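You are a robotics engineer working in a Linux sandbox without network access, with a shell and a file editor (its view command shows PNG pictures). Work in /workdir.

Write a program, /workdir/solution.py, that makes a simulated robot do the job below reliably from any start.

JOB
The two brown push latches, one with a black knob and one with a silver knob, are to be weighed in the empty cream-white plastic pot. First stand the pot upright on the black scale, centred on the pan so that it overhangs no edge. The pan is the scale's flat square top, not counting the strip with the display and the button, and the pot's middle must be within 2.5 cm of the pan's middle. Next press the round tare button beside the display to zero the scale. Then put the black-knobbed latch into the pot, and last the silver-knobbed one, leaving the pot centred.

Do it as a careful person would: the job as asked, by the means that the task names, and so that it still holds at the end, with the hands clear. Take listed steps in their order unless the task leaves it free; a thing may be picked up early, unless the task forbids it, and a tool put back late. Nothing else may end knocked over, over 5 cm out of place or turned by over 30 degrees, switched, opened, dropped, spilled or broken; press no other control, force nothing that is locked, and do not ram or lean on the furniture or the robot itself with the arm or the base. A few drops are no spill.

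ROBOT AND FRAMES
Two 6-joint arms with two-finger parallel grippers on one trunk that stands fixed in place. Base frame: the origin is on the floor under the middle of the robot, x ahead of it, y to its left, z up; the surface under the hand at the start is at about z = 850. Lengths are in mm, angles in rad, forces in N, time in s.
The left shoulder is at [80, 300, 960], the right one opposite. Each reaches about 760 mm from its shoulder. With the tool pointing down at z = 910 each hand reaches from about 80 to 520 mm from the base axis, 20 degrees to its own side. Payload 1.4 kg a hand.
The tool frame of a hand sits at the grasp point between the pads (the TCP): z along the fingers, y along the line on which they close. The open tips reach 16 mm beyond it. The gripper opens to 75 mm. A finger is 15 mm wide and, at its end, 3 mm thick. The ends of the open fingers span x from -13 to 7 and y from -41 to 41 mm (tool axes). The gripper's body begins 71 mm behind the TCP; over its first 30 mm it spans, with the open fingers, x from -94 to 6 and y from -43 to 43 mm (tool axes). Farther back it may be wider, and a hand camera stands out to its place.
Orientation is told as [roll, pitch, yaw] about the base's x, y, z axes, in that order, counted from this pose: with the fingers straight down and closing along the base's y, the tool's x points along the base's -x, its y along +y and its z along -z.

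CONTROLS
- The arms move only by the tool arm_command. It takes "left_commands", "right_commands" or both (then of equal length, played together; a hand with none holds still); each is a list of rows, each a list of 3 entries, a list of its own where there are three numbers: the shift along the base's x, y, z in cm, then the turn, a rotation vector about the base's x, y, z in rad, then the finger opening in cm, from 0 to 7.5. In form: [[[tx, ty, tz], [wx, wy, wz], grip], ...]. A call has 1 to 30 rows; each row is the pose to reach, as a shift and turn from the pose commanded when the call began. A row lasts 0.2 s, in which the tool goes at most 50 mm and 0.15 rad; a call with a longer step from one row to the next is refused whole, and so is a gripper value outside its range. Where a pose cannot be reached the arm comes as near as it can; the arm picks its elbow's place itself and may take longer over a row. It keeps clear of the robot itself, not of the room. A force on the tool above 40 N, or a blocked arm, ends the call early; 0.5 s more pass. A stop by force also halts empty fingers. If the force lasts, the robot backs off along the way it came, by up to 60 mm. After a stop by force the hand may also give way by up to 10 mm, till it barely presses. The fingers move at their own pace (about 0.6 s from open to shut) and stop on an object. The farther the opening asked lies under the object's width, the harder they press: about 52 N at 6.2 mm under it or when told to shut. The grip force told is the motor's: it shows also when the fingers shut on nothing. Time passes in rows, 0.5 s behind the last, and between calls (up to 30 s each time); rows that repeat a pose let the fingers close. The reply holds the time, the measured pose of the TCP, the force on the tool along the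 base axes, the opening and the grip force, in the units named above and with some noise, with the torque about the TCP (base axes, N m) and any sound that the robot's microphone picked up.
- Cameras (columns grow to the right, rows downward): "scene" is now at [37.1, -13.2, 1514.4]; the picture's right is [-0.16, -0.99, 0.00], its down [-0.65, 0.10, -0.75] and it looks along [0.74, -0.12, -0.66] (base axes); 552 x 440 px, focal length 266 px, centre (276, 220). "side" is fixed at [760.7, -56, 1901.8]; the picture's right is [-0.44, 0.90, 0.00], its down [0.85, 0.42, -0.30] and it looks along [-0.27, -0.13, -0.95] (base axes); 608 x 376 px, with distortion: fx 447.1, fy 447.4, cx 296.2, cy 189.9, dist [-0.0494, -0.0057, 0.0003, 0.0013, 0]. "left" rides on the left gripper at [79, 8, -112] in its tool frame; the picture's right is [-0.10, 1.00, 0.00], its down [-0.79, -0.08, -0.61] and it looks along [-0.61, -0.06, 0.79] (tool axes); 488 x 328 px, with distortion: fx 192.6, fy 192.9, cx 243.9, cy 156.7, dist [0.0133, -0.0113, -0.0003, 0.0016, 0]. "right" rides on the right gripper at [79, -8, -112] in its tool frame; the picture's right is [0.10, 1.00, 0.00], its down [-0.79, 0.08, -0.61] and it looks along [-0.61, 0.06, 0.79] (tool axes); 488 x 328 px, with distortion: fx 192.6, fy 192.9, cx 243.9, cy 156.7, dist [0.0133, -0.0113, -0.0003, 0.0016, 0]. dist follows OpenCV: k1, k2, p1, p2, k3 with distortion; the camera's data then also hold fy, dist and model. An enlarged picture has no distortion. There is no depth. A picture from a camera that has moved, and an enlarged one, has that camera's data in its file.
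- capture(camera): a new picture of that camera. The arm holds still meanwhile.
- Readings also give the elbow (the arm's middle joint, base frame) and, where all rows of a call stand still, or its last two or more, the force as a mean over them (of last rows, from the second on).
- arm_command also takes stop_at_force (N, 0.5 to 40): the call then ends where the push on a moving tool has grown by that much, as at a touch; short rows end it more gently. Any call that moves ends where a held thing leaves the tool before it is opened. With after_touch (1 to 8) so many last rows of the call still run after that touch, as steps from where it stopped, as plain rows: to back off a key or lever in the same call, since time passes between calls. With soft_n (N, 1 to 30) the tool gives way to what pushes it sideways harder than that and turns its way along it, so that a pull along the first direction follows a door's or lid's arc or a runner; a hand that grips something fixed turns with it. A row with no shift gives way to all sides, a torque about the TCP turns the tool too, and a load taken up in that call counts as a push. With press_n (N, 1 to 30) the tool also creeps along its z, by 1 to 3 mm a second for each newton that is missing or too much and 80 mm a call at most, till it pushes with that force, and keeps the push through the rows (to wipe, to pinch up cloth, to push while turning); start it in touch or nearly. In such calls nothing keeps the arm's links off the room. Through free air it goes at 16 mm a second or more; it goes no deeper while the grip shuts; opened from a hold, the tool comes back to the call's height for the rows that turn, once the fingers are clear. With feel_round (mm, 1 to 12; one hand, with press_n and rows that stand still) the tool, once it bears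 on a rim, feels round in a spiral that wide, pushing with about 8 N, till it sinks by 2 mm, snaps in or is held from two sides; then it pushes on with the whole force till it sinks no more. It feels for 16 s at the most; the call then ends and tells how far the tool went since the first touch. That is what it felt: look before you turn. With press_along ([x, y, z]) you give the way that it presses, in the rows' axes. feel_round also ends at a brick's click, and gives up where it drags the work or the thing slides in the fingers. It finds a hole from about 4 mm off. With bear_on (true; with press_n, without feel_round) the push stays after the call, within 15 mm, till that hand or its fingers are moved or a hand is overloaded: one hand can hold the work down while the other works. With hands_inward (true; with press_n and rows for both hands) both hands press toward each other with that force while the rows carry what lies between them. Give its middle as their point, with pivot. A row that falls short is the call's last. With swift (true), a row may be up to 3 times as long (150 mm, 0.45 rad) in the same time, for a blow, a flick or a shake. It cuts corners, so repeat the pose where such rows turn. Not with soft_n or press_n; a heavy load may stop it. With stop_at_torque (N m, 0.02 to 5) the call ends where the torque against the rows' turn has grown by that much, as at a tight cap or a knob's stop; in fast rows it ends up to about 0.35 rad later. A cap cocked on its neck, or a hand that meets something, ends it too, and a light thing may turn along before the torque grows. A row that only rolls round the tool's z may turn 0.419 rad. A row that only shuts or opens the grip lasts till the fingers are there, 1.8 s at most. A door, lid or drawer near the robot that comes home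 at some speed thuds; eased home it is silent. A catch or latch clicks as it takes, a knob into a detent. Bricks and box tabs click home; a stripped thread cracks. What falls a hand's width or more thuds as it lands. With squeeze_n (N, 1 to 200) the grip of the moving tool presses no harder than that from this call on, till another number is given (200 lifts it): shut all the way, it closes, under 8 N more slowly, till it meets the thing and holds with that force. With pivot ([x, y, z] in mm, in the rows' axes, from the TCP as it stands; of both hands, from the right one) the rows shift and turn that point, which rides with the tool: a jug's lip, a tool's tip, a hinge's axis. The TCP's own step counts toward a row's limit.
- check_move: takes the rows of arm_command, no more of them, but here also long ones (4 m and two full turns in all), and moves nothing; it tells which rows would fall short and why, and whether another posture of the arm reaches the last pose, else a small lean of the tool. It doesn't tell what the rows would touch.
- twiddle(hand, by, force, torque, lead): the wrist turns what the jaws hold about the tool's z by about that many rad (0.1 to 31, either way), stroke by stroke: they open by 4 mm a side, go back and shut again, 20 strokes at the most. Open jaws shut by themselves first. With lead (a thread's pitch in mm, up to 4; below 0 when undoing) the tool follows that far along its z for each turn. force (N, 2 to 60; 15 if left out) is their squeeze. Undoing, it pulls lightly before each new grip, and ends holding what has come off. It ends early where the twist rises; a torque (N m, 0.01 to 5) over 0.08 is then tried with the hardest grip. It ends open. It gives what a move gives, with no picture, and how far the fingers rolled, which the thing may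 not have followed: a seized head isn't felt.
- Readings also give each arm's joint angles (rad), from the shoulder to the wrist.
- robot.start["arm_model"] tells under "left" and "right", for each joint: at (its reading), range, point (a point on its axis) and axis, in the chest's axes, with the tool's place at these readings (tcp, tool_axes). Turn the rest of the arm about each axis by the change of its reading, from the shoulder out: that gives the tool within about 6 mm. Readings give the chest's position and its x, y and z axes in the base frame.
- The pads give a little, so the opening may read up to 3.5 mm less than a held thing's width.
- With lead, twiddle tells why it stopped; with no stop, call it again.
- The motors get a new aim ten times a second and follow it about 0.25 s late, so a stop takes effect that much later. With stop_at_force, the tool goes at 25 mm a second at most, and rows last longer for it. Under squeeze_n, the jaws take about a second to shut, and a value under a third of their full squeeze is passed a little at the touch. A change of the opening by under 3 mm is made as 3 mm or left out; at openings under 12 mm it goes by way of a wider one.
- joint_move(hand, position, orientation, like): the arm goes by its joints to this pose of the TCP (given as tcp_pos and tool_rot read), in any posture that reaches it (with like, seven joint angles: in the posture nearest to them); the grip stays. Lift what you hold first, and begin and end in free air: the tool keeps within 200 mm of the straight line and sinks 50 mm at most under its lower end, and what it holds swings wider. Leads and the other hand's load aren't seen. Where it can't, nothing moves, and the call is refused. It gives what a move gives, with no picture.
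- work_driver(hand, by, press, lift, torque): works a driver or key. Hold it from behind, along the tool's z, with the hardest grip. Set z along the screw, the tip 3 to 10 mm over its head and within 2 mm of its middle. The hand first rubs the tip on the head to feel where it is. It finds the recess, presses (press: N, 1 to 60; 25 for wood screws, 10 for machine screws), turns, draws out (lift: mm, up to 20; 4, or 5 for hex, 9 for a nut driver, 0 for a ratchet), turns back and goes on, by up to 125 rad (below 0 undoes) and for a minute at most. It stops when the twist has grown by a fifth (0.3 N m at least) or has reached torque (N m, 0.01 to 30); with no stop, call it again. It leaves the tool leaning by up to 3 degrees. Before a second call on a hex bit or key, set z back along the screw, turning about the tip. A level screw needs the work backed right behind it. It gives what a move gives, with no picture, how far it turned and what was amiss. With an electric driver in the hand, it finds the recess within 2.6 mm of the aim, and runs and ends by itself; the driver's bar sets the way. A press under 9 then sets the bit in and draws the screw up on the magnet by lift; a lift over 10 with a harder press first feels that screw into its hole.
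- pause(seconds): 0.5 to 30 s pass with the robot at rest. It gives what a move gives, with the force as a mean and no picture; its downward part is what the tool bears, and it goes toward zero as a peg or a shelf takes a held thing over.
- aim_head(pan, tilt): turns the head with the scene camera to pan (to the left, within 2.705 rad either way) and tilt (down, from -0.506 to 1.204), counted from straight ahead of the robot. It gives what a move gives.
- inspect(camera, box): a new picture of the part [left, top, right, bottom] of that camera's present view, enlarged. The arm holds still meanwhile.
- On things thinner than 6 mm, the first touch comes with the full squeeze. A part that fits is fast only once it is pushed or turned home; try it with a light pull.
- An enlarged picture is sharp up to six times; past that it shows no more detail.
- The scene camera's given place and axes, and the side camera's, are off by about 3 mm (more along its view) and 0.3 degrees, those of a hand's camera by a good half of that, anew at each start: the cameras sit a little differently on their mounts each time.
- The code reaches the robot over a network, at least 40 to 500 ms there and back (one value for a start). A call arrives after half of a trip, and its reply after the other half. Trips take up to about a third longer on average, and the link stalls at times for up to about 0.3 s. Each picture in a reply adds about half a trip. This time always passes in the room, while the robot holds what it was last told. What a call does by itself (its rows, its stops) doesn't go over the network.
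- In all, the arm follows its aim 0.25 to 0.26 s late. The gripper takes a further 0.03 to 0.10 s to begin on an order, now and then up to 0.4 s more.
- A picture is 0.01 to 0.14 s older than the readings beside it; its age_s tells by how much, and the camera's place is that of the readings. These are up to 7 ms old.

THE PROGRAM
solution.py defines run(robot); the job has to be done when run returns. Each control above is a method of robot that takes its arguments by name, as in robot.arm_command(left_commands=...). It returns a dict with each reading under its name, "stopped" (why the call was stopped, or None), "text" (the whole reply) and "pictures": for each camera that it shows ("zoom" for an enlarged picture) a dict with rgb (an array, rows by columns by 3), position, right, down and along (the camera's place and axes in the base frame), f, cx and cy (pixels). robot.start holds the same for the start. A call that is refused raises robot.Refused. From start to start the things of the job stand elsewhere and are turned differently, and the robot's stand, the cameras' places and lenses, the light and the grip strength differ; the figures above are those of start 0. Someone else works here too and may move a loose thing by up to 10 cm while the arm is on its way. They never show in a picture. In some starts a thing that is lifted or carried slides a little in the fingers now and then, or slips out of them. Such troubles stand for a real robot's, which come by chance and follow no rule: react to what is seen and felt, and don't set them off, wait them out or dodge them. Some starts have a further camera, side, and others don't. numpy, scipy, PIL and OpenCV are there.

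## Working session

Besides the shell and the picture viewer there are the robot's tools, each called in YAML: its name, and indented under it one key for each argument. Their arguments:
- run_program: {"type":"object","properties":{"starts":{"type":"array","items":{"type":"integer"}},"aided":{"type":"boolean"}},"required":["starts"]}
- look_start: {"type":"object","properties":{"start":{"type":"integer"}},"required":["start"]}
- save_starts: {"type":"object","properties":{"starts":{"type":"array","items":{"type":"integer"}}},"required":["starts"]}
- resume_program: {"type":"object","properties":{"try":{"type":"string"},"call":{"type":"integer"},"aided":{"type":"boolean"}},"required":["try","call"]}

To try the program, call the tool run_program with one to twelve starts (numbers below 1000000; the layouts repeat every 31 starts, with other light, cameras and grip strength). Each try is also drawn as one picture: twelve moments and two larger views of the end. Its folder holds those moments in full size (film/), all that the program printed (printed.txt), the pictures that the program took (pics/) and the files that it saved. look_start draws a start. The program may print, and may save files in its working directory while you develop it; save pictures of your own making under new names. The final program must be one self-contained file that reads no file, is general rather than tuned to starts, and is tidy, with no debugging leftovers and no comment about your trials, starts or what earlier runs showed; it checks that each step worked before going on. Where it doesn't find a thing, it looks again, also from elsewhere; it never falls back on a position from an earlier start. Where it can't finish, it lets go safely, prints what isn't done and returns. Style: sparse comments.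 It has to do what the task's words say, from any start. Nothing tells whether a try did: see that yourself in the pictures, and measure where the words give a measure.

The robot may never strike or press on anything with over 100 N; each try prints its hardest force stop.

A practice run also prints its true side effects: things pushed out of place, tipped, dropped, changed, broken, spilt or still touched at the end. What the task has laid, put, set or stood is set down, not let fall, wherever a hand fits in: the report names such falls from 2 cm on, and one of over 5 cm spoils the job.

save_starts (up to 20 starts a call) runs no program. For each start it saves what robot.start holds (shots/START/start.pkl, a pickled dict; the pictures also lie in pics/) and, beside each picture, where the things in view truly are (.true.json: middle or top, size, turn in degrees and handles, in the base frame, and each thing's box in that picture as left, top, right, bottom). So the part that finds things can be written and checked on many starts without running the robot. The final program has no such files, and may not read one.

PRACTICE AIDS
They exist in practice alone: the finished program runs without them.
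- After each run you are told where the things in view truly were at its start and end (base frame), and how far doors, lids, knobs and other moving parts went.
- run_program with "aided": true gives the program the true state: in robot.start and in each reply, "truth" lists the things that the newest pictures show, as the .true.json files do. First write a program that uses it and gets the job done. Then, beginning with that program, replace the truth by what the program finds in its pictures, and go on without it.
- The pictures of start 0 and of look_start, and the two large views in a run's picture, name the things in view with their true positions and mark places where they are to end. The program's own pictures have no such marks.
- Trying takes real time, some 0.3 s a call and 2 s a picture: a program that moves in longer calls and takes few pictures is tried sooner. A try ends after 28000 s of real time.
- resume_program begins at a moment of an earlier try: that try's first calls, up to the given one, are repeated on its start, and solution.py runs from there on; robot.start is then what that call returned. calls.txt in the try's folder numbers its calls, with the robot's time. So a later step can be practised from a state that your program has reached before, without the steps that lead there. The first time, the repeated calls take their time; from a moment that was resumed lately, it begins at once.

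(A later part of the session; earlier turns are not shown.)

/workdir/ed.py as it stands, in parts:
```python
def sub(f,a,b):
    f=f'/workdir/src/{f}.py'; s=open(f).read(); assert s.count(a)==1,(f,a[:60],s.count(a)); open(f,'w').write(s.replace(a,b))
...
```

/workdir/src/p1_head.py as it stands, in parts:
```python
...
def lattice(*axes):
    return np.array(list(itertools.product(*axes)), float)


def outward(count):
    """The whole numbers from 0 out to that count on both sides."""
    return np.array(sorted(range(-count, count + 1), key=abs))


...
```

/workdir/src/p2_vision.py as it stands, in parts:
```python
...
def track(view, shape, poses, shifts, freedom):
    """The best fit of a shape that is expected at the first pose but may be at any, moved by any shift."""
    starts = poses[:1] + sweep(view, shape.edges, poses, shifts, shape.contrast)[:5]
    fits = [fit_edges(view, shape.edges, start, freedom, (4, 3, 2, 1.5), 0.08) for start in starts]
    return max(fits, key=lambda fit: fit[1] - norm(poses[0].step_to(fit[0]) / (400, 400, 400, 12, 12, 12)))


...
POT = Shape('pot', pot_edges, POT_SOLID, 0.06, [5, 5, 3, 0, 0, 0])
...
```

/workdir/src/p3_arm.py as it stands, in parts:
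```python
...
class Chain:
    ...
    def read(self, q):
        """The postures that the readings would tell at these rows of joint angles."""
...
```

```bash
cd /workdir && cat src/p4_job.py; cat src/dbg.py; cat build.py; cat twatch.py
```

```text
# ---------------------------------------------------------------- planning

def box_gap(points, half):
    beyond = np.abs(points) - half
    return norm(np.maximum(beyond, 0)) + np.minimum(beyond.max(-1), 0)


def floor_at(scale, place):
    return PAN_Z if box_gap(scale.inverse()(place)[:2], SCALE_HALF) < 0 else BENCH_Z


class Room(namedtuple('Room', 'scale pot latches clutter')):
    """What one survey has found. Latches are listed by the knob's colour."""

    def clearance(self, points, wary=True):
        """How far each point is from the nearest thing; wary also counts things of unknown height."""
        gaps = [points[..., 2] - BENCH_Z, box_gap(self.scale.inverse()(points) - 10 * Z, [*SCALE_HALF, 10])]
        gaps += [box_gap(latch.inverse()(points) - 7.5 * Z, [31, 17, 15]) for latch in self.latches.values()]
        if self.pot:
            local = self.pot.inverse()(points)
            gaps.append(box_gap(np.stack([norm(local[..., :2]), local[..., 2] - POT_H / 2], -1), [POT_R, POT_H / 2]))
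        if wary:
            gaps.append(np.maximum(lookup(self.clutter, Bench.pixel(points)), points[..., 2] - BENCH_Z - CLUTTER_H))
        return np.min(gaps, 0)

    def without(self, name):
        return self._replace(pot=None if name == 'pot' else self.pot,
                             latches={key: pose for key, pose in self.latches.items() if key != name})

    def pot_offset(self):
        """How far the pot is from the pan's middle; infinite if it does not stand on the pan."""
        standing = self.pot.R[2, 2] > 0.995 and self.pot.p[2] > PAN_Z - 6
        return norm((self.pot.p - self.scale(PAN))[:2]) if standing else np.inf

    def crowding(self, poses, points, ground=0.0):
        """The cost of holding these points of the hand at each pose; nearness to the ground is free."""
        points = np.array([pose(points) for pose in poses])
        points[..., 2] = np.maximum(points[..., 2], ground + 14)
        known, wary = (self.clearance(points, wary).min(1) for wary in (False, True))
        return np.where(known > 2, 0.5 * np.maximum(12 - known, 0) + 0.2 * np.maximum(12 - wary, 0), np.inf)


def cheapest(plans, trouble, doubt=0):
    """The plan of least cost; doubt blurs the costs, so that a failed plan is not tried for ever."""
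    chance = np.random.default_rng(doubt)
    best = min(plans, key=lambda plan: plan[0] + max(doubt - 1, 0) * chance.random(), default=[np.inf])
    if best[0] == np.inf:
        raise Setback(trouble)
    DBG('plan cost', best[0])
    return best[1:]


def pot_grip(pitch, side):
    """The tool's pose in the pot's frame, with the wall between the fingers."""
    R = tool_axes(0, pitch)
    rim = (finger_points(0) @ R[2]).min() + np.interp(pitch, (0.8, 1.3), (22, 14))
    return Pose([2 - PAD @ R[0], side * (POT_R + POT_INNER_R) / 2, POT_H - rim], R)


def best_heading(arm, room, pot, grip):
    """The cost of holding the pot at this pose, and the pose turned about its axis as suits the arm."""
    leaning = Pose(pot.p, turn(np.cross(Z, pot.R[:, 2])))
    frames = [leaning @ Pose(R=turn(Z * (arm.heading(pot.p) + off))) for off in np.arange(-1.2, 1.21, 0.15)]
    poses = [frame @ grip for frame in frames]
    cost = (arm.chain.strain(poses) + 0.5 * arm.chain.strain([pose.shifted(Z * 40) for pose in poses])
            + room.without('pot').crowding(poses, hand_points(45, 6)))
    return cost.min(), frames[cost.argmin()]


def plan_pot_move(arms, room, goal, doubt):
    """The arm, its grip and the pot's frames before and after taking it to the goal."""
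    plans = []
    for arm, pitch, side in itertools.product(arms, np.radians(np.arange(5, 76, 10)), (1, -1)):
        grip = pot_grip(pitch, side)
        cost, frame = best_heading(arm, room, room.pot, grip)
        if cost < np.inf:
            further_cost, end = best_heading(arm, room, goal, grip)
            plans.append((cost + further_cost + 3 * (pitch - 0.45) ** 2, arm, grip, frame, end))
    return cheapest(plans, 'no hand reaches both the pot and the pan', doubt)


def plan_press(arms, room, doubt):
    """The arm and its pose with a corner of the shut fingers on the button."""
    button, plans = room.scale(BUTTON), []
    options = lattice((-0.4, -0.2, 0, 0.2, 0.4), np.radians(np.arange(10, 61, 5)), (-0.3, 0, 0.3))
    for arm in arms:
        poses = [Pose(button, tool_axes(arm.heading(button) + off, pitch, roll)) @ Pose(-PRESSING_CORNER)
                 for off, pitch, roll in options]
        pressed = [pose.shifted(-Z * 6) for pose in poses]
        cost = (arm.chain.strain(poses) + arm.chain.strain([pose.shifted(Z * 40) for pose in poses])
                + room.crowding(pressed, finger_points(0), PAN_Z) + room.crowding(pressed, HOUSING)
                + 2 * (options[:, 1] - 0.5) ** 2 + 3 * options[:, 2] ** 2)
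        plans += [(c, arm, pose) for c, pose in zip(cost, poses)]
    return cheapest(plans, 'no hand reaches the button', doubt)


def latch_grips(latch, floor):
    """Ways to take the latch as it lies: the tool's pose, the width held and the risk."""
    holds = [(Y, x * X, 2 * BODY_HALF[1], floor, abs(x) / 40) for x in (-21, -10, 10, 21)]
    holds += [(Z, 19 * X, 2 * BODY_HALF[2], floor, 0.5), (Z, KNOB * (1, 1, 0.5), 30, floor, 0.8)]
    if latch.R[2, 2] > 0.95:
        holds += [(axis, KNOB, 2 * KNOB_R, floor + 2 * BODY_HALF[2], 2.5) for axis in circle(1, 0, 24)[:12]]
    grips = []
    for (axis, centre, width, ground, risk), sign in itertools.product(holds, (1, -1)):
        across = sign * latch.R @ axis
        if abs(across[2]) > 0.55:
            continue
        down = across * across[2] - Z
        level = np.column_stack([np.cross(across, down) / norm(down), across, down / norm(down)])
        for pitch in np.radians([-25, -15, -5, 5, 15, 25, 35, 42, 48, 52, 56]):
            R = level @ turn(-Y * pitch)
            place = latch(centre) - R @ PAD
            tips, housing = (place[2] + (points @ R[2]).min() for points in (finger_points(width + 10, 9), HOUSING))
            rise = max(ground + TIP_CLEARANCE - tips, floor + 6 - housing, -3)
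            if rise < 7:
                grips.append((Pose(place + Z * rise, R), width, risk + max(rise, 0) / 5))
    return grips


def way_into_pot(R, held, width, floor):
    """The tool's poses from the pot's foot, over the rim and as deep as it gets, and the fall that is left."""
    latch, hand = held(LATCH_POINTS) @ R.T, finger_points(width + RELEASE_WIDENING) @ R.T
    hand = hand[hand[:, 2].argsort()]
    flat = np.float32(np.r_[latch, hand][:, :2])
    fits, too_many = 0, len(hand)
    while too_many - fits > 1:
        count = (fits + too_many) // 2
        if cv2.minEnclosingCircle(flat[:len(latch) + count])[1] < POT_INNER_R - WALL_CLEARANCE:
            fits = count
        else:
            too_many = count
    deep = max(POT_H + 2 - hand[fits, 2], floor - latch[:, 2].min())
    high = POT_H + 12 - min(latch[:, 2].min(), hand[0, 2])
    poses = []
    for z, inside in ((high, 0), (deep, np.searchsorted(hand[:, 2], POT_H + 2 - deep))):
        middle = cv2.minEnclosingCircle(flat[:len(latch) + inside])[0]
        poses.append(Pose([-middle[0], -middle[1], z], R))
    return *poses, deep - floor + (latch[:, 2].min() + (R @ held.p)[2] - BODY_HALF[2]) / 2


def pot_approaches(arm, room):
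    """The hand's axes that reach into the pot, with their rough cost."""
    offs = (-0.4, -0.2, 0, 0.2, 0.4)
    axes = [tool_axes(arm.heading(room.pot.p) + off, pitch, roll) for pitch, roll, off
            in lattice(np.radians(np.arange(10, 81, 5)), (-0.8, -0.4, 0, 0.4, 0.8), offs)]
    deep, high = ([Pose(room.pot.p + Z * z - 8 * R[:, 2], R) for R in axes] for z in (80, 135))
    cost = arm.chain.strain(deep) + 0.3 * arm.chain.strain(high) + room.crowding(deep, HOUSING)
    return [(row.min(), axes[k * len(offs) + row.argmin()])
            for k, row in enumerate(cost.reshape(-1, len(offs))) if row.min() < np.inf]


def fall_cost(fall):
    return fall / 6 + max(fall - 30, 0) / 3


def plan_release(arm, room, held, width, floor):
    """The hand's axes for setting the held latch down in the pot."""
    ways = [way_into_pot(R, held, width, floor) for _, R in pot_approaches(arm, room)]
    if not ways:
        raise Setback('the pot is out of reach')
    high, deep = ([way[k].shifted(room.pot.p) for way in ways] for k in (0, 1))
    cost = arm.chain.strain(deep) + 0.3 * arm.chain.strain(high) + room.crowding(deep, HOUSING)
    return cheapest([(c + fall_cost(way[2]), way[0].R) for c, way in zip(cost, ways)], 'the pot is out of reach')[0]


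def plan_latch_move(arms, room, colour, floor, doubt):
    """The arm, its grip in the latch's frame and the width held, for setting the latch down in the pot."""
    latch, plans = room.latches[colour], []
    ground = floor_at(room.scale, latch.p)
    poses, widths, risks = zip(*latch_grips(latch, ground))
    crowding = room.without(colour).crowding(poses, hand_points(54, 6), ground)
    for arm in arms:
        costs = arm.chain.strain(poses) + risks + crowding
        usable = [k for k in costs.argsort()[:70] if costs[k] < np.inf]
        approaches = sorted(pot_approaches(arm, room), key=lambda approach: approach[0])[:30] if usable else []
        for k in usable:
            grip = latch.inverse() @ poses[k]
            release = [cost + fall_cost(way_into_pot(R, grip.inverse(), widths[k], floor)[2]) for cost, R in approaches]
            plans.append((costs[k] + min(release, default=np.inf), arm, grip, widths[k]))
    return cheapest(plans, f'no hand reaches both the {colour}-knobbed latch and the pot', doubt)


# ---------------------------------------------------------------- looking for the things

def spot_scale(bench, close_up, last):
    """The scale; at first sight also its height, as its apparent size tells it."""
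    for guess in [last] * bool(last) + bench.scale_guesses():
        view = close_up(guess.p + 20 * Z, 0.4)
        pose, met = fit_edges(view, scale_edges, guess, [10, 10, 0 if last else 8, 0, 0, 0.1], (8, 5, 3, 2, 1.5))
        DBG('scale', view, scale_edges, pose, met)
        if met > 0.58 and not last:
            return facing_right_way(view, pose)
        if met > 0.58 and norm(pose.p - last.p) < 160:
            return pose if pose.R[:, 0] @ last.R[:, 0] > 0 else pose @ Pose(R=turn(Z * np.pi))
    return None


def spot_pot(bench, close_up, scale):
    place = bench.pot_guess(PAN_Z)
    if floor_at(scale, place) == BENCH_Z:
        place = bench.pot_guess(BENCH_Z)
    view = close_up(place + 50 * Z, 0.3)
    pose, met = find_pot(view, place, floor_at(scale, place))
    DBG('pot', view, pot_edges, pose, met)
    return pose if met > 0.68 else None


def spot_latches(bench, close_up, room, colours):
    """The latches outside the pot by their knob's colour; it has to find the first colour."""
    fits = []
    for place in bench.latch_guesses():
        if len(fits) < len(colours) and not covered(bench.views[0], room.pot, POT_SOLID, [place])[0]:
            view = close_up(place, 0.3)
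            fit = find_latch(view, place, floor_at(room.scale, place))
            DBG('latch', view, latch_edges, fit.pose, fit.score, fit.knob_light)
            if fit.score > 0.5 and all(norm(fit.pose.p - other.pose.p) > 25 for other in fits):
                fits.append(fit)

    def agreement(colour, fit):
        unmoved = colour in room.latches and norm(room.latches[colour].p - fit.pose.p) < 10
        return 0.3 * unmoved + np.nan_to_num(fit.knob_light - 0.42) * (1 if colour == 'silver' else -1)

    order = max(itertools.permutations(colours, len(fits)), key=lambda order: sum(map(agreement, order, fits)))
    return {colour: fit.pose for colour, fit in zip(order, fits)} if colours[0] in order else None


# ---------------------------------------------------------------- the job

HEAD_AIMS = ((-0.1, 0.9), (0.15, 0.8), (-0.35, 0.8))


class Job:
    def __init__(self, robot):
        self.robot = robot
        self.arms = [Arm(robot, 'left'), Arm(robot, 'right')]
        self.bench = self.room = self.overview = self.display = None
        self.head_aim, self.head_error, self.setbacks, self.centrings = 0, 0 * X, 0, 0
        self.placed = self.tared = self.pressed = self.clicked = False
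        self.to_add, self.carried, self.released = ['black', 'silver'], False, False
        self.refuge = None

    # Looking

    def park(self, arm):
        if norm(arm.pose.p - arm.home.p) > 60:
            arm.withdraw()
            arm.swing(arm.home)

    def zoom(self, place, share):
        """An enlarged view of a place from the head; share is its width over its distance."""
        half = np.array([1, 0.8]) * max(self.overview.f * share, self.overview.size[0] / 6) / 2
        centre = np.clip(self.overview.project(place), half, self.overview.size - half)
        box = np.r_[centre - half, centre + half].astype(int).tolist()
        return self.head_view(self.robot.inspect(camera='scene', box=box)['pictures']['zoom'])

    def head_view(self, picture):
        return View(picture, camera_pose(picture).shifted(self.head_error))

    def map_bench(self):
        pan, tilt = HEAD_AIMS[self.head_aim % len(HEAD_AIMS)]
        self.robot.aim_head(pan=pan, tilt=tilt)
        self.overview = self.head_view(self.robot.capture(camera='scene')['pictures']['scene'])
        self.bench = Bench([self.overview] + [self.zoom(np.array([550, y, BENCH_Z]), 0.68) for y in (330, -330, 0)])

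    def search(self, name, spot, *known):
        """Looks for a thing from the head and then, if need be, from the hands."""
        found = spot(self.bench, self.zoom, *known)
        for arm in self.arms[::-1]:
            for y in (-150, 150, -450) if arm.name == 'right' else (100, -200, 400):
                if found is None:
                    arm.swing(arm.lookout(arm.heading(np.array([550, y, 0])), 520))
                    view = arm.look(self.bench)
                    found = spot(Bench([view]), lambda *_: view, *known)
            self.park(arm)
        if found is None:
            self.head_aim += 1
            raise Unseen(f'the {name} was not found')
        return found

    def survey(self):
        """Maps the bench with the hands out of the way, finds the scale and the pot, and reads the display."""
        for arm in self.arms:
            self.park(arm)
        self.map_bench()
        scale = self.search('scale', spot_scale, self.room and self.room.scale)
        if self.room is None:
            along = self.overview.pose.R[:, 2]
            shift = along * (BENCH_Z - scale.p[2]) / along[2]
            self.head_error, scale = self.head_error + shift, scale.shifted(shift)
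            self.map_bench()
        pot = self.search('pot', spot_pot, scale)
        self.room = Room(scale, pot, self.room.latches if self.room else {}, None)
        view = self.zoom(scale(DISPLAY), 0.2)
        before, self.display = self.display, display_ink(view, scale)
        DBG('display', view, self.display, None if before is None or self.display is None else ink_change(before, self.display))
< truncated lines 298-334 >
...n.points[0])[:2])
        wanted = max(len(arm.chain.fixes), 1) + 1
        for off, short in ((0, 0), (0.25, 70), (-0.25, 0), (0.5, 0), (-0.5, 70)):
            if len(arm.chain.fixes) < wanted:
                arm.swing(arm.lookout(arm.heading(goal.p) + off, min(distance, 520) - short))
                arm.look(self.bench)
        arm.travel(goal, self.room)

    def take(self, arm, shape, pose, grip, width, opening):
        """Closes in on a thing under the eye of the hand's camera and grips it."""
        self.approach(arm, (pose @ grip).shifted(Z * 60), opening)
        pose = self.watch(arm.look(self.bench), shape, pose)
        arm.go((pose @ grip).shifted(Z * 28))
        for _ in range(2):
            pose = self.watch(arm.look(self.bench), shape, pose)
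            arm.lower(pose @ grip)
        DBG('at grip', (pose @ grip).inverse()(arm.pose.p))
        arm.set_grip(0, squeeze_n=40)
        if not (arm.holding and -6 < arm.opening - width < 9):
            arm.let_go(opening)
            raise Setback(f'the fingers missed the {shape.name}')
        held = arm.pose.inverse() @ Pose(pose.p, (arm.pose @ grip.inverse()).R)
        arm.load = held(shape.points)
        self.refuge = arm.pose, pose(shape.points)[:, 2].min()
        return held

    def check_hold(self, arm, view, shape, held):
        """How the thing sits in the fingers now; the pot has to be held by more than their tips."""
        if not arm.holding:
            raise Setback(f'the {shape.name} has slipped out')
        in_hand = copy.copy(view)
        in_hand.pose = arm.mount
        found, met = find_hold(in_hand, shape, held, arm.opening)
        DBG('held ' + shape.name, view, shape.edges, arm.pose @ found, met, held.step_to(found))
        held = found if met > 0.5 else held
        arm.load = held(shape.points)
        view.hide(arm.pose(arm.load))
        if shape is POT:
            depth = POT_H - held.inverse()(finger_points(0))[:, 2].min()
            DBG('pot depth', depth, 'tilt', np.degrees(np.arccos((arm.pose @ held).R[2, 2])))
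            if depth < 7 or arm.opening < 2:
                raise Setback('the pot has slid down in the fingers')
        return held

    def recover(self):
        """Puts down what a hand still holds, and takes the hands out of the way."""
        self.setbacks += 1
        for arm in self.arms:
            try:
                if len(arm.load):
                    arm.set_grip(0)
                if len(arm.load) and arm.holding:
                    pose, floor = self.refuge
                    if norm((pose.p - arm.pose.p)[:2]) > 15:
                        room = self.room.without('pot' if len(arm.load) == len(POT_SOLID) else self.to_add[0])
                        if room.pot:
                            arm.withdraw()
                        arm.travel(arm.resting(pose, floor + 20), room, level=True)
                    arm.lower(arm.resting(pose, floor - 1))
            except Setback as reason:
                print(f'While putting down: {reason}')
            try:
                if len(arm.load):
                    arm.let_go(20)
                self.park(arm)
            except Setback as reason:
                print(f'While clearing the hands: {reason}')

    # The steps

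    def centre_pot(self):
        """Carries the pot to the pan's middle, or slides it there if it stands on the pan already."""
        room, middle = self.room, self.room.scale(PAN)
        arm, grip, pot, goal = plan_pot_move(self.arms, room, Pose(middle), self.setbacks)
        DBG('pot plan', arm.name, pot @ grip)
        held = self.take(arm, POT, pot, grip, POT_R - POT_INNER_R, 45)
        if room.pot_offset() < np.inf:
            goal, heights = Pose(middle, pot.R), (0, -1.5)
        else:
            heights = (10, -1.5)
            arm.rise(arm.resting(arm.pose, max(PAN_Z, self.refuge[1]) + 18))
            held = self.check_hold(arm, arm.look(self.bench), POT, held)
            arm.travel(arm.resting(goal @ held.inverse(), PAN_Z + 20), room.without('pot'), level=True)
        for height in heights:
            self.refuge, view = (arm.pose, PAN_Z), arm.look(self.bench)
            held = self.check_hold(arm, view, POT, held)
            self.watch(view, SCALE, room.scale)
            arm.lower(arm.resting(goal @ held.inverse(), PAN_Z + height))
        DBG('set down', (arm.pose @ held).p - middle)
        arm.let_go(24)
        self.centrings += 1

    def tare(self):
        """Presses the button, harder step by step until it clicks."""
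        arm, touch = plan_press(self.arms, self.room, self.setbacks)
        DBG('tare plan', arm.name, touch)
        self.approach(arm, touch.shifted(Z * 45), 0)
        for height in (20, 4):
            view = arm.look(self.bench)
            self.watch(view, SCALE, self.room.scale)
            self.watch(view, POT, self.room.pot)
            arm.lower(touch.shifted(Z * height))
        arm.clicked, self.pressed = False, True
        for _ in range(5):
            if not arm.clicked:
                arm.go(touch.shifted(-Z * 6), 3)
                DBG('press', arm.pose.p - touch.p, arm.clicked)
        self.clicked = arm.clicked
        arm.rise(touch.shifted(Z * 35))

    def add_latch(self):
        room, colour = self.room, self.to_add[0]
        floor = POT_FLOOR + (3 if colour == 'black' else 33)
        arm, grip, width = plan_latch_move(self.arms, room, colour, floor, self.setbacks)
        DBG('latch plan', colour, arm.name, room.latches[colour] @ grip, width)
        held = self.take(arm, LATCH, room.latches[colour], grip, width, 54)
        self.carried, pot, width = True, room.pot, arm.opening + 1
        arm.rise(arm.pose.shifted(Z * 25))
        held = self.check_hold(arm, arm.look(self.bench), LATCH, held)
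        axes = plan_release(arm, room.without(colour), held, width, floor)
        high, deep, fall = way_into_pot(axes, held, width, floor)
        DBG('release plan', deep, fall)
        arm.travel(high.shifted(pot.p + Z * 18), room.without(colour))
        for _ in range(2):
            view = arm.look(self.bench)
            held = self.check_hold(arm, view, LATCH, held)
            pot = self.watch(view, POT, pot)
            high, deep, fall = way_into_pot(axes, held, width, floor)
            arm.lower(high.shifted(pot.p))
        try:
            arm.go(high.nudged(high.step_to(deep) / 2).shifted(pot.p), 8)
            arm.lower(deep.shifted(pot.p), stop_at_force=22)
        except Stopped:
            if not arm.holding or arm.pose(arm.load)[:, 2].min() > pot.p[2] + POT_H - 20:
                raise
        DBG('deep', arm.look(self.bench), pot_edges, pot, arm.pose.p - pot.p - deep.p, 'lowest', arm.pose(arm.load)[:, 2].min() - pot.p[2], 'tilt', np.degrees(np.arccos((arm.pose @ held).R[2, 2])), 'mid', (arm.pose @ held).p[2] - pot.p[2])
        self.released = arm.holding
        arm.let_go(RELEASE_WIDENING + 2)
        arm.go(high.shifted(pot.p), 10)

    def advance(self):
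        """Looks at the bench, checks the last step and does the next one. Tells whether all is done."""
        changed = self.survey()
        if self.pressed:
            self.tared, self.pressed = self.clicked or bool(changed), False
        if self.released and changed:
            self.count_latch()
        self.find_the_rest(changed)
        self.placed = self.room.pot_offset() < (18 if self.centrings > 3 else 14 if self.tared or self.centrings > 1 else 9)
        DBG('state', self.room.pot_offset(), (self.room.pot.p - self.room.scale(PAN))[:2], 'changed', changed, 'tared', self.tared, self.to_add)
        if not self.placed:
            self.tared &= len(self.to_add) < 2
            self.centre_pot()
        elif not self.tared:
            self.tare()
        elif self.to_add:
            self.add_latch()
        else:
            return True
        self.setbacks = 0
        return False

    def left_to_do(self):
        steps = ['centring the pot on the pan'] * (not self.placed) + ['zeroing the scale'] * (not self.tared)
        return steps + [f'putting in the {colour}-knobbed latch' for colour in self.to_add]


def run(robot):
    job = Job(robot)
    for _ in range(14):
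        try:
            if job.advance():
                print('Done: the pot is centred, the scale was zeroed and both latches are in.')
                return
        except Setback as reason:
            print(f'Setback: {reason}')
            DBG('setback', reason)
            job.recover()
    job.recover()
    print('Not done:', ', '.join(job.left_to_do()) or 'the last check')

import pickle, time, traceback
LOG = []
def _fmt(a):
    if isinstance(a, Pose):
        z = a.R[:, 2]
        if z[2] < -0.1:
            return '%s pitch %.0f head %.0f ydir %.0f/%.0f' % (np.round(a.p, 1), np.degrees(np.arccos(np.clip(-z[2], -1, 1))), np.degrees(np.arctan2(z[1], z[0])), np.degrees(np.arctan2(a.R[1, 1], a.R[0, 1])), np.degrees(np.arcsin(a.R[2, 1])))
        return '%s rot%s' % (np.round(a.p, 1), np.degrees(turn_vector(a.R)).round())
    if isinstance(a, np.ndarray):
        return str(np.round(a, 2 if a.size == 6 else 1)) if a.size < 20 else 'arr'
    if isinstance(a, (float, np.floating)):
        return '%.2f' % a
    return str(a)
NOTES = []
def DBG(tag, *args):
    np.set_printoptions(suppress=True, linewidth=200)
    args = list(args)
    if args and isinstance(args[0], View):
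        view = args.pop(0); im = np.uint8(np.clip(view.rgb - 6, 0, 255))[..., ::-1].copy()
        try:
            if args and callable(args[0]):
                edges = args.pop(0)
                for u in view.project(args[0](edges(view, args[0])[:, :3])):
                    cv2.circle(im, tuple(np.int32(np.clip(u, -999, 999) * 16)), 10, (0, 255, 0), -1, cv2.LINE_AA, 4)
            elif args and isinstance(args[0], np.ndarray) and args[0].ndim == 2:
                k = args[0]; im[:k.shape[0], :k.shape[1]] = np.uint8(k * 255)[..., None]
        except Exception: pass
        cv2.imwrite('d%03d_%s.jpg' % (len(LOG), tag.replace(' ', '_')), im)
    line = '%d %s %s' % (len(LOG), tag, ' '.join(map(_fmt, args)))
    NOTES.append(line)
    if tag.startswith('!'): print(line)
class Logged:
    def __init__(s, r): s.r = r; s.start = r.start; s.Refused = r.Refused
    def __getattr__(s, name):
        def call(**kw):
            out = getattr(s.r, name)(**kw); LOG.append((name, kw, out))
            if name == 'arm_command':
                h = 'left' if 'left_commands' in kw else 'right'; rows = kw[h + '_commands']
                extra = [l for l in out['text'].split('\n') if not l.startswith(('left', 'right', 't:', 'chest', 'head'))]
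                NOTES.append('   %d t%.0f %s n%d d%s g%.0f -> %s op %.1f gf %.0f F%s %s' % (len(LOG), out['t'], h[0], len(rows), np.round(np.array(rows[-1][0]) * 10, 1), rows[-1][2] * 10, out[h + '_tcp_pos'], out[h + '_opening'], out[h + '_grasp_force'], np.round(out[h + '_wrist_force']), ' | '.join(extra)[:300]))
                if out['stopped'] or 'sound' in out['text']: print(len(LOG), 'STOP' if out['stopped'] else '', ' | '.join(extra)[:200])
            return out
        return call
_locate = Bench.locate
def _loc(self, view, tool):
    f = _locate(self, view, tool)
    DBG('fix', tool, *(['none'] if f is None else [f[0][:3], np.degrees(f[0][3:]), 'sd', np.sqrt(np.diag(f[1]))[:3]]))
    return f
Bench.locate = _loc
_run = run
def run(robot):
    t0 = time.process_time()
    try: _run(Logged(robot))
    except Exception: print(traceback.format_exc()[-900:])
    finally:
        print('calls', len(LOG), 'pics', sum(n in ('capture', 'inspect') for n, _, _ in LOG), 'cpu %.0f' % (time.process_time() - t0))
        open('notes.txt', 'w').write('\n'.join(NOTES) + '\n')
        pickle.dump((robot.start, LOG), open('log.pkl', 'wb'))
import sys,re,ast
parts=['p1_head','p2_vision','p3_arm','p4_job']
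src=''.join(open(f'/workdir/src/{p}.py').read() for p in parts)
if 'final' in sys.argv:
    lines=src.split('\n'); drop=set()
    for n in ast.walk(ast.parse(src)):
        if isinstance(n,ast.Expr) and isinstance(n.value,ast.Call) and getattr(n.value.func,'id','')=='DBG': drop|=set(range(n.lineno-1,n.end_lineno))
    src='\n'.join(l for k,l in enumerate(lines) if k not in drop); assert 'DBG' not in src
else:
    for x in sys.argv[1:]: src+=open(x).read()
    src+=open('/workdir/src/dbg.py').read()
ast.parse(src); open('/workdir/solution.py','w').write(src); print(len(src.split('\n')),'lines')
from dev import *
import re,os
def P(p,rv): return Pose(np.array(p.split(),float),turn(np.radians(np.array(rv.split(),float))))
if not os.path.exists('/tmp/watch.pkl'):
    C=[]
    for d in sorted(glob.glob('runs/01[01]_*')):
        r=d.split('/')[-1]; st,L=load(r)
        N=open(d+'/notes.txt').read().split('\n')
        if r[-2:] in('44','61'): continue
        V,B=replay(r); pot=None; tare=False
        for l in N:
            m=re.match(r'\d+ pot \[([^\]]*)\] rot\[([^\]]*)\]',l)
            if m: pot=P(*m.groups())
            if ' plan ' in l and 'cost' not in l: tare='tare' in l
            m=re.match(r'(\d+) watch (\w+) \[([^\]]*)\] rot\[([^\]]*)\] ([\d.]+) \[([^\]]*)\]',l)
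            if not m: continue
            k=int(m.group(1)); v,h,tool=V[k]; op=[o[h+'_opening'] for n,kw,o in L[:k] if n=='arm_command'][-1]
            for finger in finger_slices(op,9):
                for piece in zip(finger,finger[1:]): v.hide(tool(np.concatenate(piece)))
            e=P(m.group(3),m.group(4)).nudged(-np.array(m.group(6).split(),float)); vd=v.__dict__|{'pose':(v.pose.p,v.pose.R)}
            C.append((r,k,m.group(2),vd,(e.p,e.R),float(m.group(5)),np.array(m.group(6).split(),float)))
            if tare: C.append((r,k,'tarepot',vd,(pot.p,pot.R),1.0,np.zeros(6)))
    pickle.dump(C,open('/tmp/watch.pkl','wb'))
C=pickle.load(open('/tmp/watch.pkl','rb')); tiles=[]; stats={}
for r,k,kind,vd,e,met0,step0 in C:
    if kind=='scale': continue
    v=View.__new__(View); v.__dict__=dict(vd); v.pose=Pose(*vd['pose']); pose=Pose(*e); shape={'latch':LATCH,'scale':SCALE}.get(kind,POT)
    n=v.within(v.project(pose(shape.edges(v,pose)[:,:3]))).sum()
    if n<20: stats.setdefault(kind,[]).append(np.nan); continue
    found,met=track(v,shape,[pose],lattice(2.5*outward(6),2.5*outward(6),(0,)),shape.freedom); s=pose.step_to(found)
    stats.setdefault(kind,[]).append(met)
    if met<.6 or (norm(s[:3]-step0[:3])>4 and kind!='tarepot') or norm(s[:3])>9:
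        print(r[4:],k,kind,n,'%.2f>%.2f'%(met0,met),step0[:3],s[:3])
        im=cv2.resize(draw(v,shape.edges,found),(300,200),interpolation=cv2.INTER_AREA); cv2.putText(im,r[4:].replace('start','')+' %d %.2f'%(k,met),(2,194),0,0.5,(0,255,255),1); tiles.append(im)
for k,m in stats.items(): print(k,len(m),np.isnan(m).sum(),np.nanpercentile(m,[0,10,25,50]).round(2).tolist())
tiles=tiles[:24]; tiles+=[0*tiles[0]]*(-len(tiles)%6)
cv2.imwrite('v/a.png',np.vstack([np.hstack(tiles[k:k+6]) for k in range(0,len(tiles),6)]))
```

```bash
cd /workdir && sed -n 294,340p src/p4_job.py; cat ed.py; cat dev.py; cat rep.py; cat nt.sh
```

```text
        self.room = Room(scale, pot, self.room.latches if self.room else {}, None)
        view = self.zoom(scale(DISPLAY), 0.2)
        before, self.display = self.display, display_ink(view, scale)
        DBG('display', view, self.display, None if before is None or self.display is None else ink_change(before, self.display))
        return None if before is None or self.display is None else ink_change(before, self.display) > 0.4

    def find_the_rest(self, changed):
        """Finds the latches that are still to go in; one that is gone while the weight has changed is in."""
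        latches = {}
        while self.to_add and not latches:
            try:
                latches = self.search(self.to_add[0] + '-knobbed latch', spot_latches, self.room, self.to_add)
            except Unseen:
                if not (self.carried and (changed or self.released)):
                    raise
                self.count_latch()
        solids = [self.room.scale(SCALE_TOP), self.room.pot(POT_SOLID), *(p(LATCH_POINTS) for p in latches.values())]
        self.room = self.room._replace(latches=latches, clutter=self.bench.clutter(solids))
        self.carried = self.released = False

    def count_latch(self):
        self.to_add.pop(0)
        self.carried = self.released = False

    def watch(self, view, shape, pose):
        """Where the thing is in a hand's picture; if it is in sight, it has to be about where it is expected."""
        if view.within(view.project(pose(shape.edges(view, pose)[:, :3]))).sum() < 20:
            DBG('unseen ' + shape.name)
            return pose
        found, met = track(view, shape, [pose], lattice(2.5 * outward(6), 2.5 * outward(6), (0,)), shape.freedom)
        DBG('watch ' + shape.name, view, shape.edges, found, met, pose.step_to(found))
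        if met < 0.55 * 0.88 ** min(self.setbacks, 3):
            raise Setback(f'the {shape.name} is not where it was expected')
        return found

    # Handling

    def approach(self, arm, goal, opening):
        """Lets the hand find its true pose high over the bench, then brings it to the goal."""
        arm.grip = opening
        distance = norm((goal.p - arm.chain.points[0])[:2])
        wanted = max(len(arm.chain.fixes), 1) + 1
        for off, short in ((0, 0), (0.25, 70), (-0.25, 0), (0.5, 0), (-0.5, 70)):
            if len(arm.chain.fixes) < wanted:
                arm.swing(arm.lookout(arm.heading(goal.p) + off, min(distance, 520) - short))
                arm.look(self.bench)
        arm.travel(goal, self.room)
def sub(f,a,b):
    f=f'/workdir/src/{f}.py'; s=open(f).read(); assert s.count(a)==1,(f,a[:60],s.count(a)); open(f,'w').write(s.replace(a,b))
def between(f,a,b,new):
    f=f'/workdir/src/{f}.py'; s=open(f).read(); assert s.count(a)==1,(a,s.count(a)); i=s.index(a); j=s.index(b,i+1); open(f,'w').write(s[:i]+new+s[j:])
H,V,A,J='p1_head','p2_vision','p3_arm','p4_job'
import pickle,time,sys,glob
exec(''.join(open(f'/workdir/src/{p}.py').read() for p in ['p1_head','p2_vision','p3_arm','p4_job']))
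from summ import truth
from mont import mont
np.set_printoptions(suppress=True,linewidth=220,precision=1)
def DBG(*a): pass
def img(view): return np.uint8(np.clip(view.rgb-6,0,255))[...,::-1].copy()
def draw(view,edges,pose,im=None,col=(0,255,0)):
    im=img(view) if im is None else im
    for u in view.project(pose(edges(view,pose)[:,:3])): cv2.circle(im,tuple(np.int32(np.clip(u,-999,999)*16)),10,col,-1,cv2.LINE_AA,4)
    return im
def load(r): return pickle.load(open(f'/workdir/runs/{r}/log.pkl','rb'))
def replay(r):
    """gives {call number: (View, arm name, tool pose)} for all pictures, and the first bench"""
    st,L=load(r)
    class Rb: start=st
    A={h:Arm(Rb,h) for h in('left','right')}; V={}; B=None; zs=[]
    for k,(n,kw,o) in enumerate(L):
        if n=='arm_command':
            for h in A:
                if h+'_commands' in kw: A[h].note(o)
        if n=='inspect' or (n=='capture' and kw['camera']=='scene'):
            v=View(list(o['pictures'].values())[0]); V[k+1]=(v,None,None); zs.append(v)
            if len(zs)==4: B=Bench(zs)
        elif n=='capture':
            a=A[kw['camera']]; v=View(o['pictures'][a.name],a.pose@a.mount); f=B.locate(v,a.pose)
            if f: a.chain.learn(a.q,a.pose.nudged(f[0]),f[1]); v.pose=a.pose@a.mount
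            V[k+1]=(v,a.name,a.pose)
    return V,B
import sys,glob,re
pat=sys.argv[2] if len(sys.argv)>2 else 'state|setback|deep|plan (left|right|black|silver)|set down|stopped'
for d in sorted(glob.glob(f'/workdir/runs/{sys.argv[1]}')):
    print('==',d.split('/')[-1])
    for l in open(d+'/notes.txt'):
        if re.search(pat,l):
            l=re.sub(r' rot\[[^\]]*\]| ydir \S+|changed |tared ','',l.strip()); l=re.sub(r' +',' ',l).replace("'",'')
            if ' deep ' in l: l=re.sub(r'deep \[[^\]]*\]','deep',l)
            print(l[:140])
#!/bin/bash
# nt.sh run from to : notes between call numbers
awk -v a=$2 -v b=$3 '$1>=a && $1<=b' runs/$1/notes.txt | grep -v "plan cost" | cut -c1-${4:-165}
```

```bash
cd /workdir && python - <<'E'
from ed import *
sub(J,"""        found, met = track(view, shape, [pose], lattice(2.5 * outward(6), 2.5 * outward(6), (0,)), shape.freedom)
""","""        shifts = lattice(2.5 * outward(6), 2.5 * outward(6), 3.5 * outward(2 if shape is POT else 0))
        found, met = track(view, shape, [pose], shifts, shape.freedom)
""")
sub(J,"if met < 0.55 * 0.88 ** min(self.setbacks, 3):","if met < 0.45 * 0.9 ** min(self.setbacks, 3):")
s=open('twatch.py').read().replace("2.5*outward(6),(0,))","2.5*outward(6),3.5*outward(2 if shape is POT else 0))"); open('twatch.py','w').write(s)
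E
time python twatch.py
```

```text
start20 91 latch 157 0.07>0.14 [-10.8  -5.2   1.1] [  1.2 -19.7   0.1]
start6 25 pot 28 1.00>1.00 [ 1.5 -2.5  3.4] [ 2.9 -5.6  0.6]
start6 27 pot 34 1.00>1.00 [-0.3 -0.2 -0.5] [ 1.  -3.3 -3.2]
start6 129 latch 118 0.74>0.74 [ 2.7  0.8 -4.7] [-1.2  2.9 -0.4]
start7 168 latch 112 0.72>0.71 [1.6 0.3 0.1] [-0.1  4.6 -0.5]
start41 137 latch 119 0.65>0.57 [ 1.3 -1.  -2.1] [ 2.  -0.8 -3.5]
start45 89 latch 156 0.12>0.14 [ 9.4 -2.   1.1] [ 7.  -1.6  2.2]
start45 112 latch 150 0.69>0.63 [-2.   0.1 -2.4] [-0.7 -0.2  1.6]
start48 25 pot 150 0.74>0.73 [-0.6  0.1  2.1] [ 1.4 -2.7  0.1]
start49 25 pot 111 0.47>0.46 [ 1.9 -0.7 -0.5] [ 1.6 -0.2 -0.2]
start49 42 pot 107 0.54>0.54 [-0.1  0.3  0.7] [-0.3  0.7  1. ]
start52 28 pot 124 0.69>0.67 [-0.1 -0.1  6.7] [ 0.9 -0.1 -0.9]
start55 194 latch 130 0.63>0.70 [12.5 -2.2 -3.1] [-0.4 -1.9  0.9]
start55 198 latch 119 0.72>0.72 [-13.1   2.3   3.9] [-13.2   0.    4.2]
start55 211 pot 133 0.92>0.83 [ 1.9 -2.1  7.6] [ 1.4 -2.6  8.7]
start57 97 latch 157 0.80>0.76 [-1.1 -1.7  3.9] [0.1 0.4 0.1]
pot 113 0 [0.46, 0.67, 0.73, 0.81]
tarepot 32 5 [0.62, 0.67, 0.79, 0.89]
latch 113 0 [0.14, 0.7, 0.74, 0.79]
real	0m12.260s
user	0m11.044s
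sys	0m1.429s
```

```bash
cd /workdir && python build.py && rm -rf src_012 && cp -r src src_012 && python -c "
import ast,sys
ast.parse(open('solution.py').read())" && python -m pyflakes solution.py 2>/dev/null | head
```

```text
1446 lines
```

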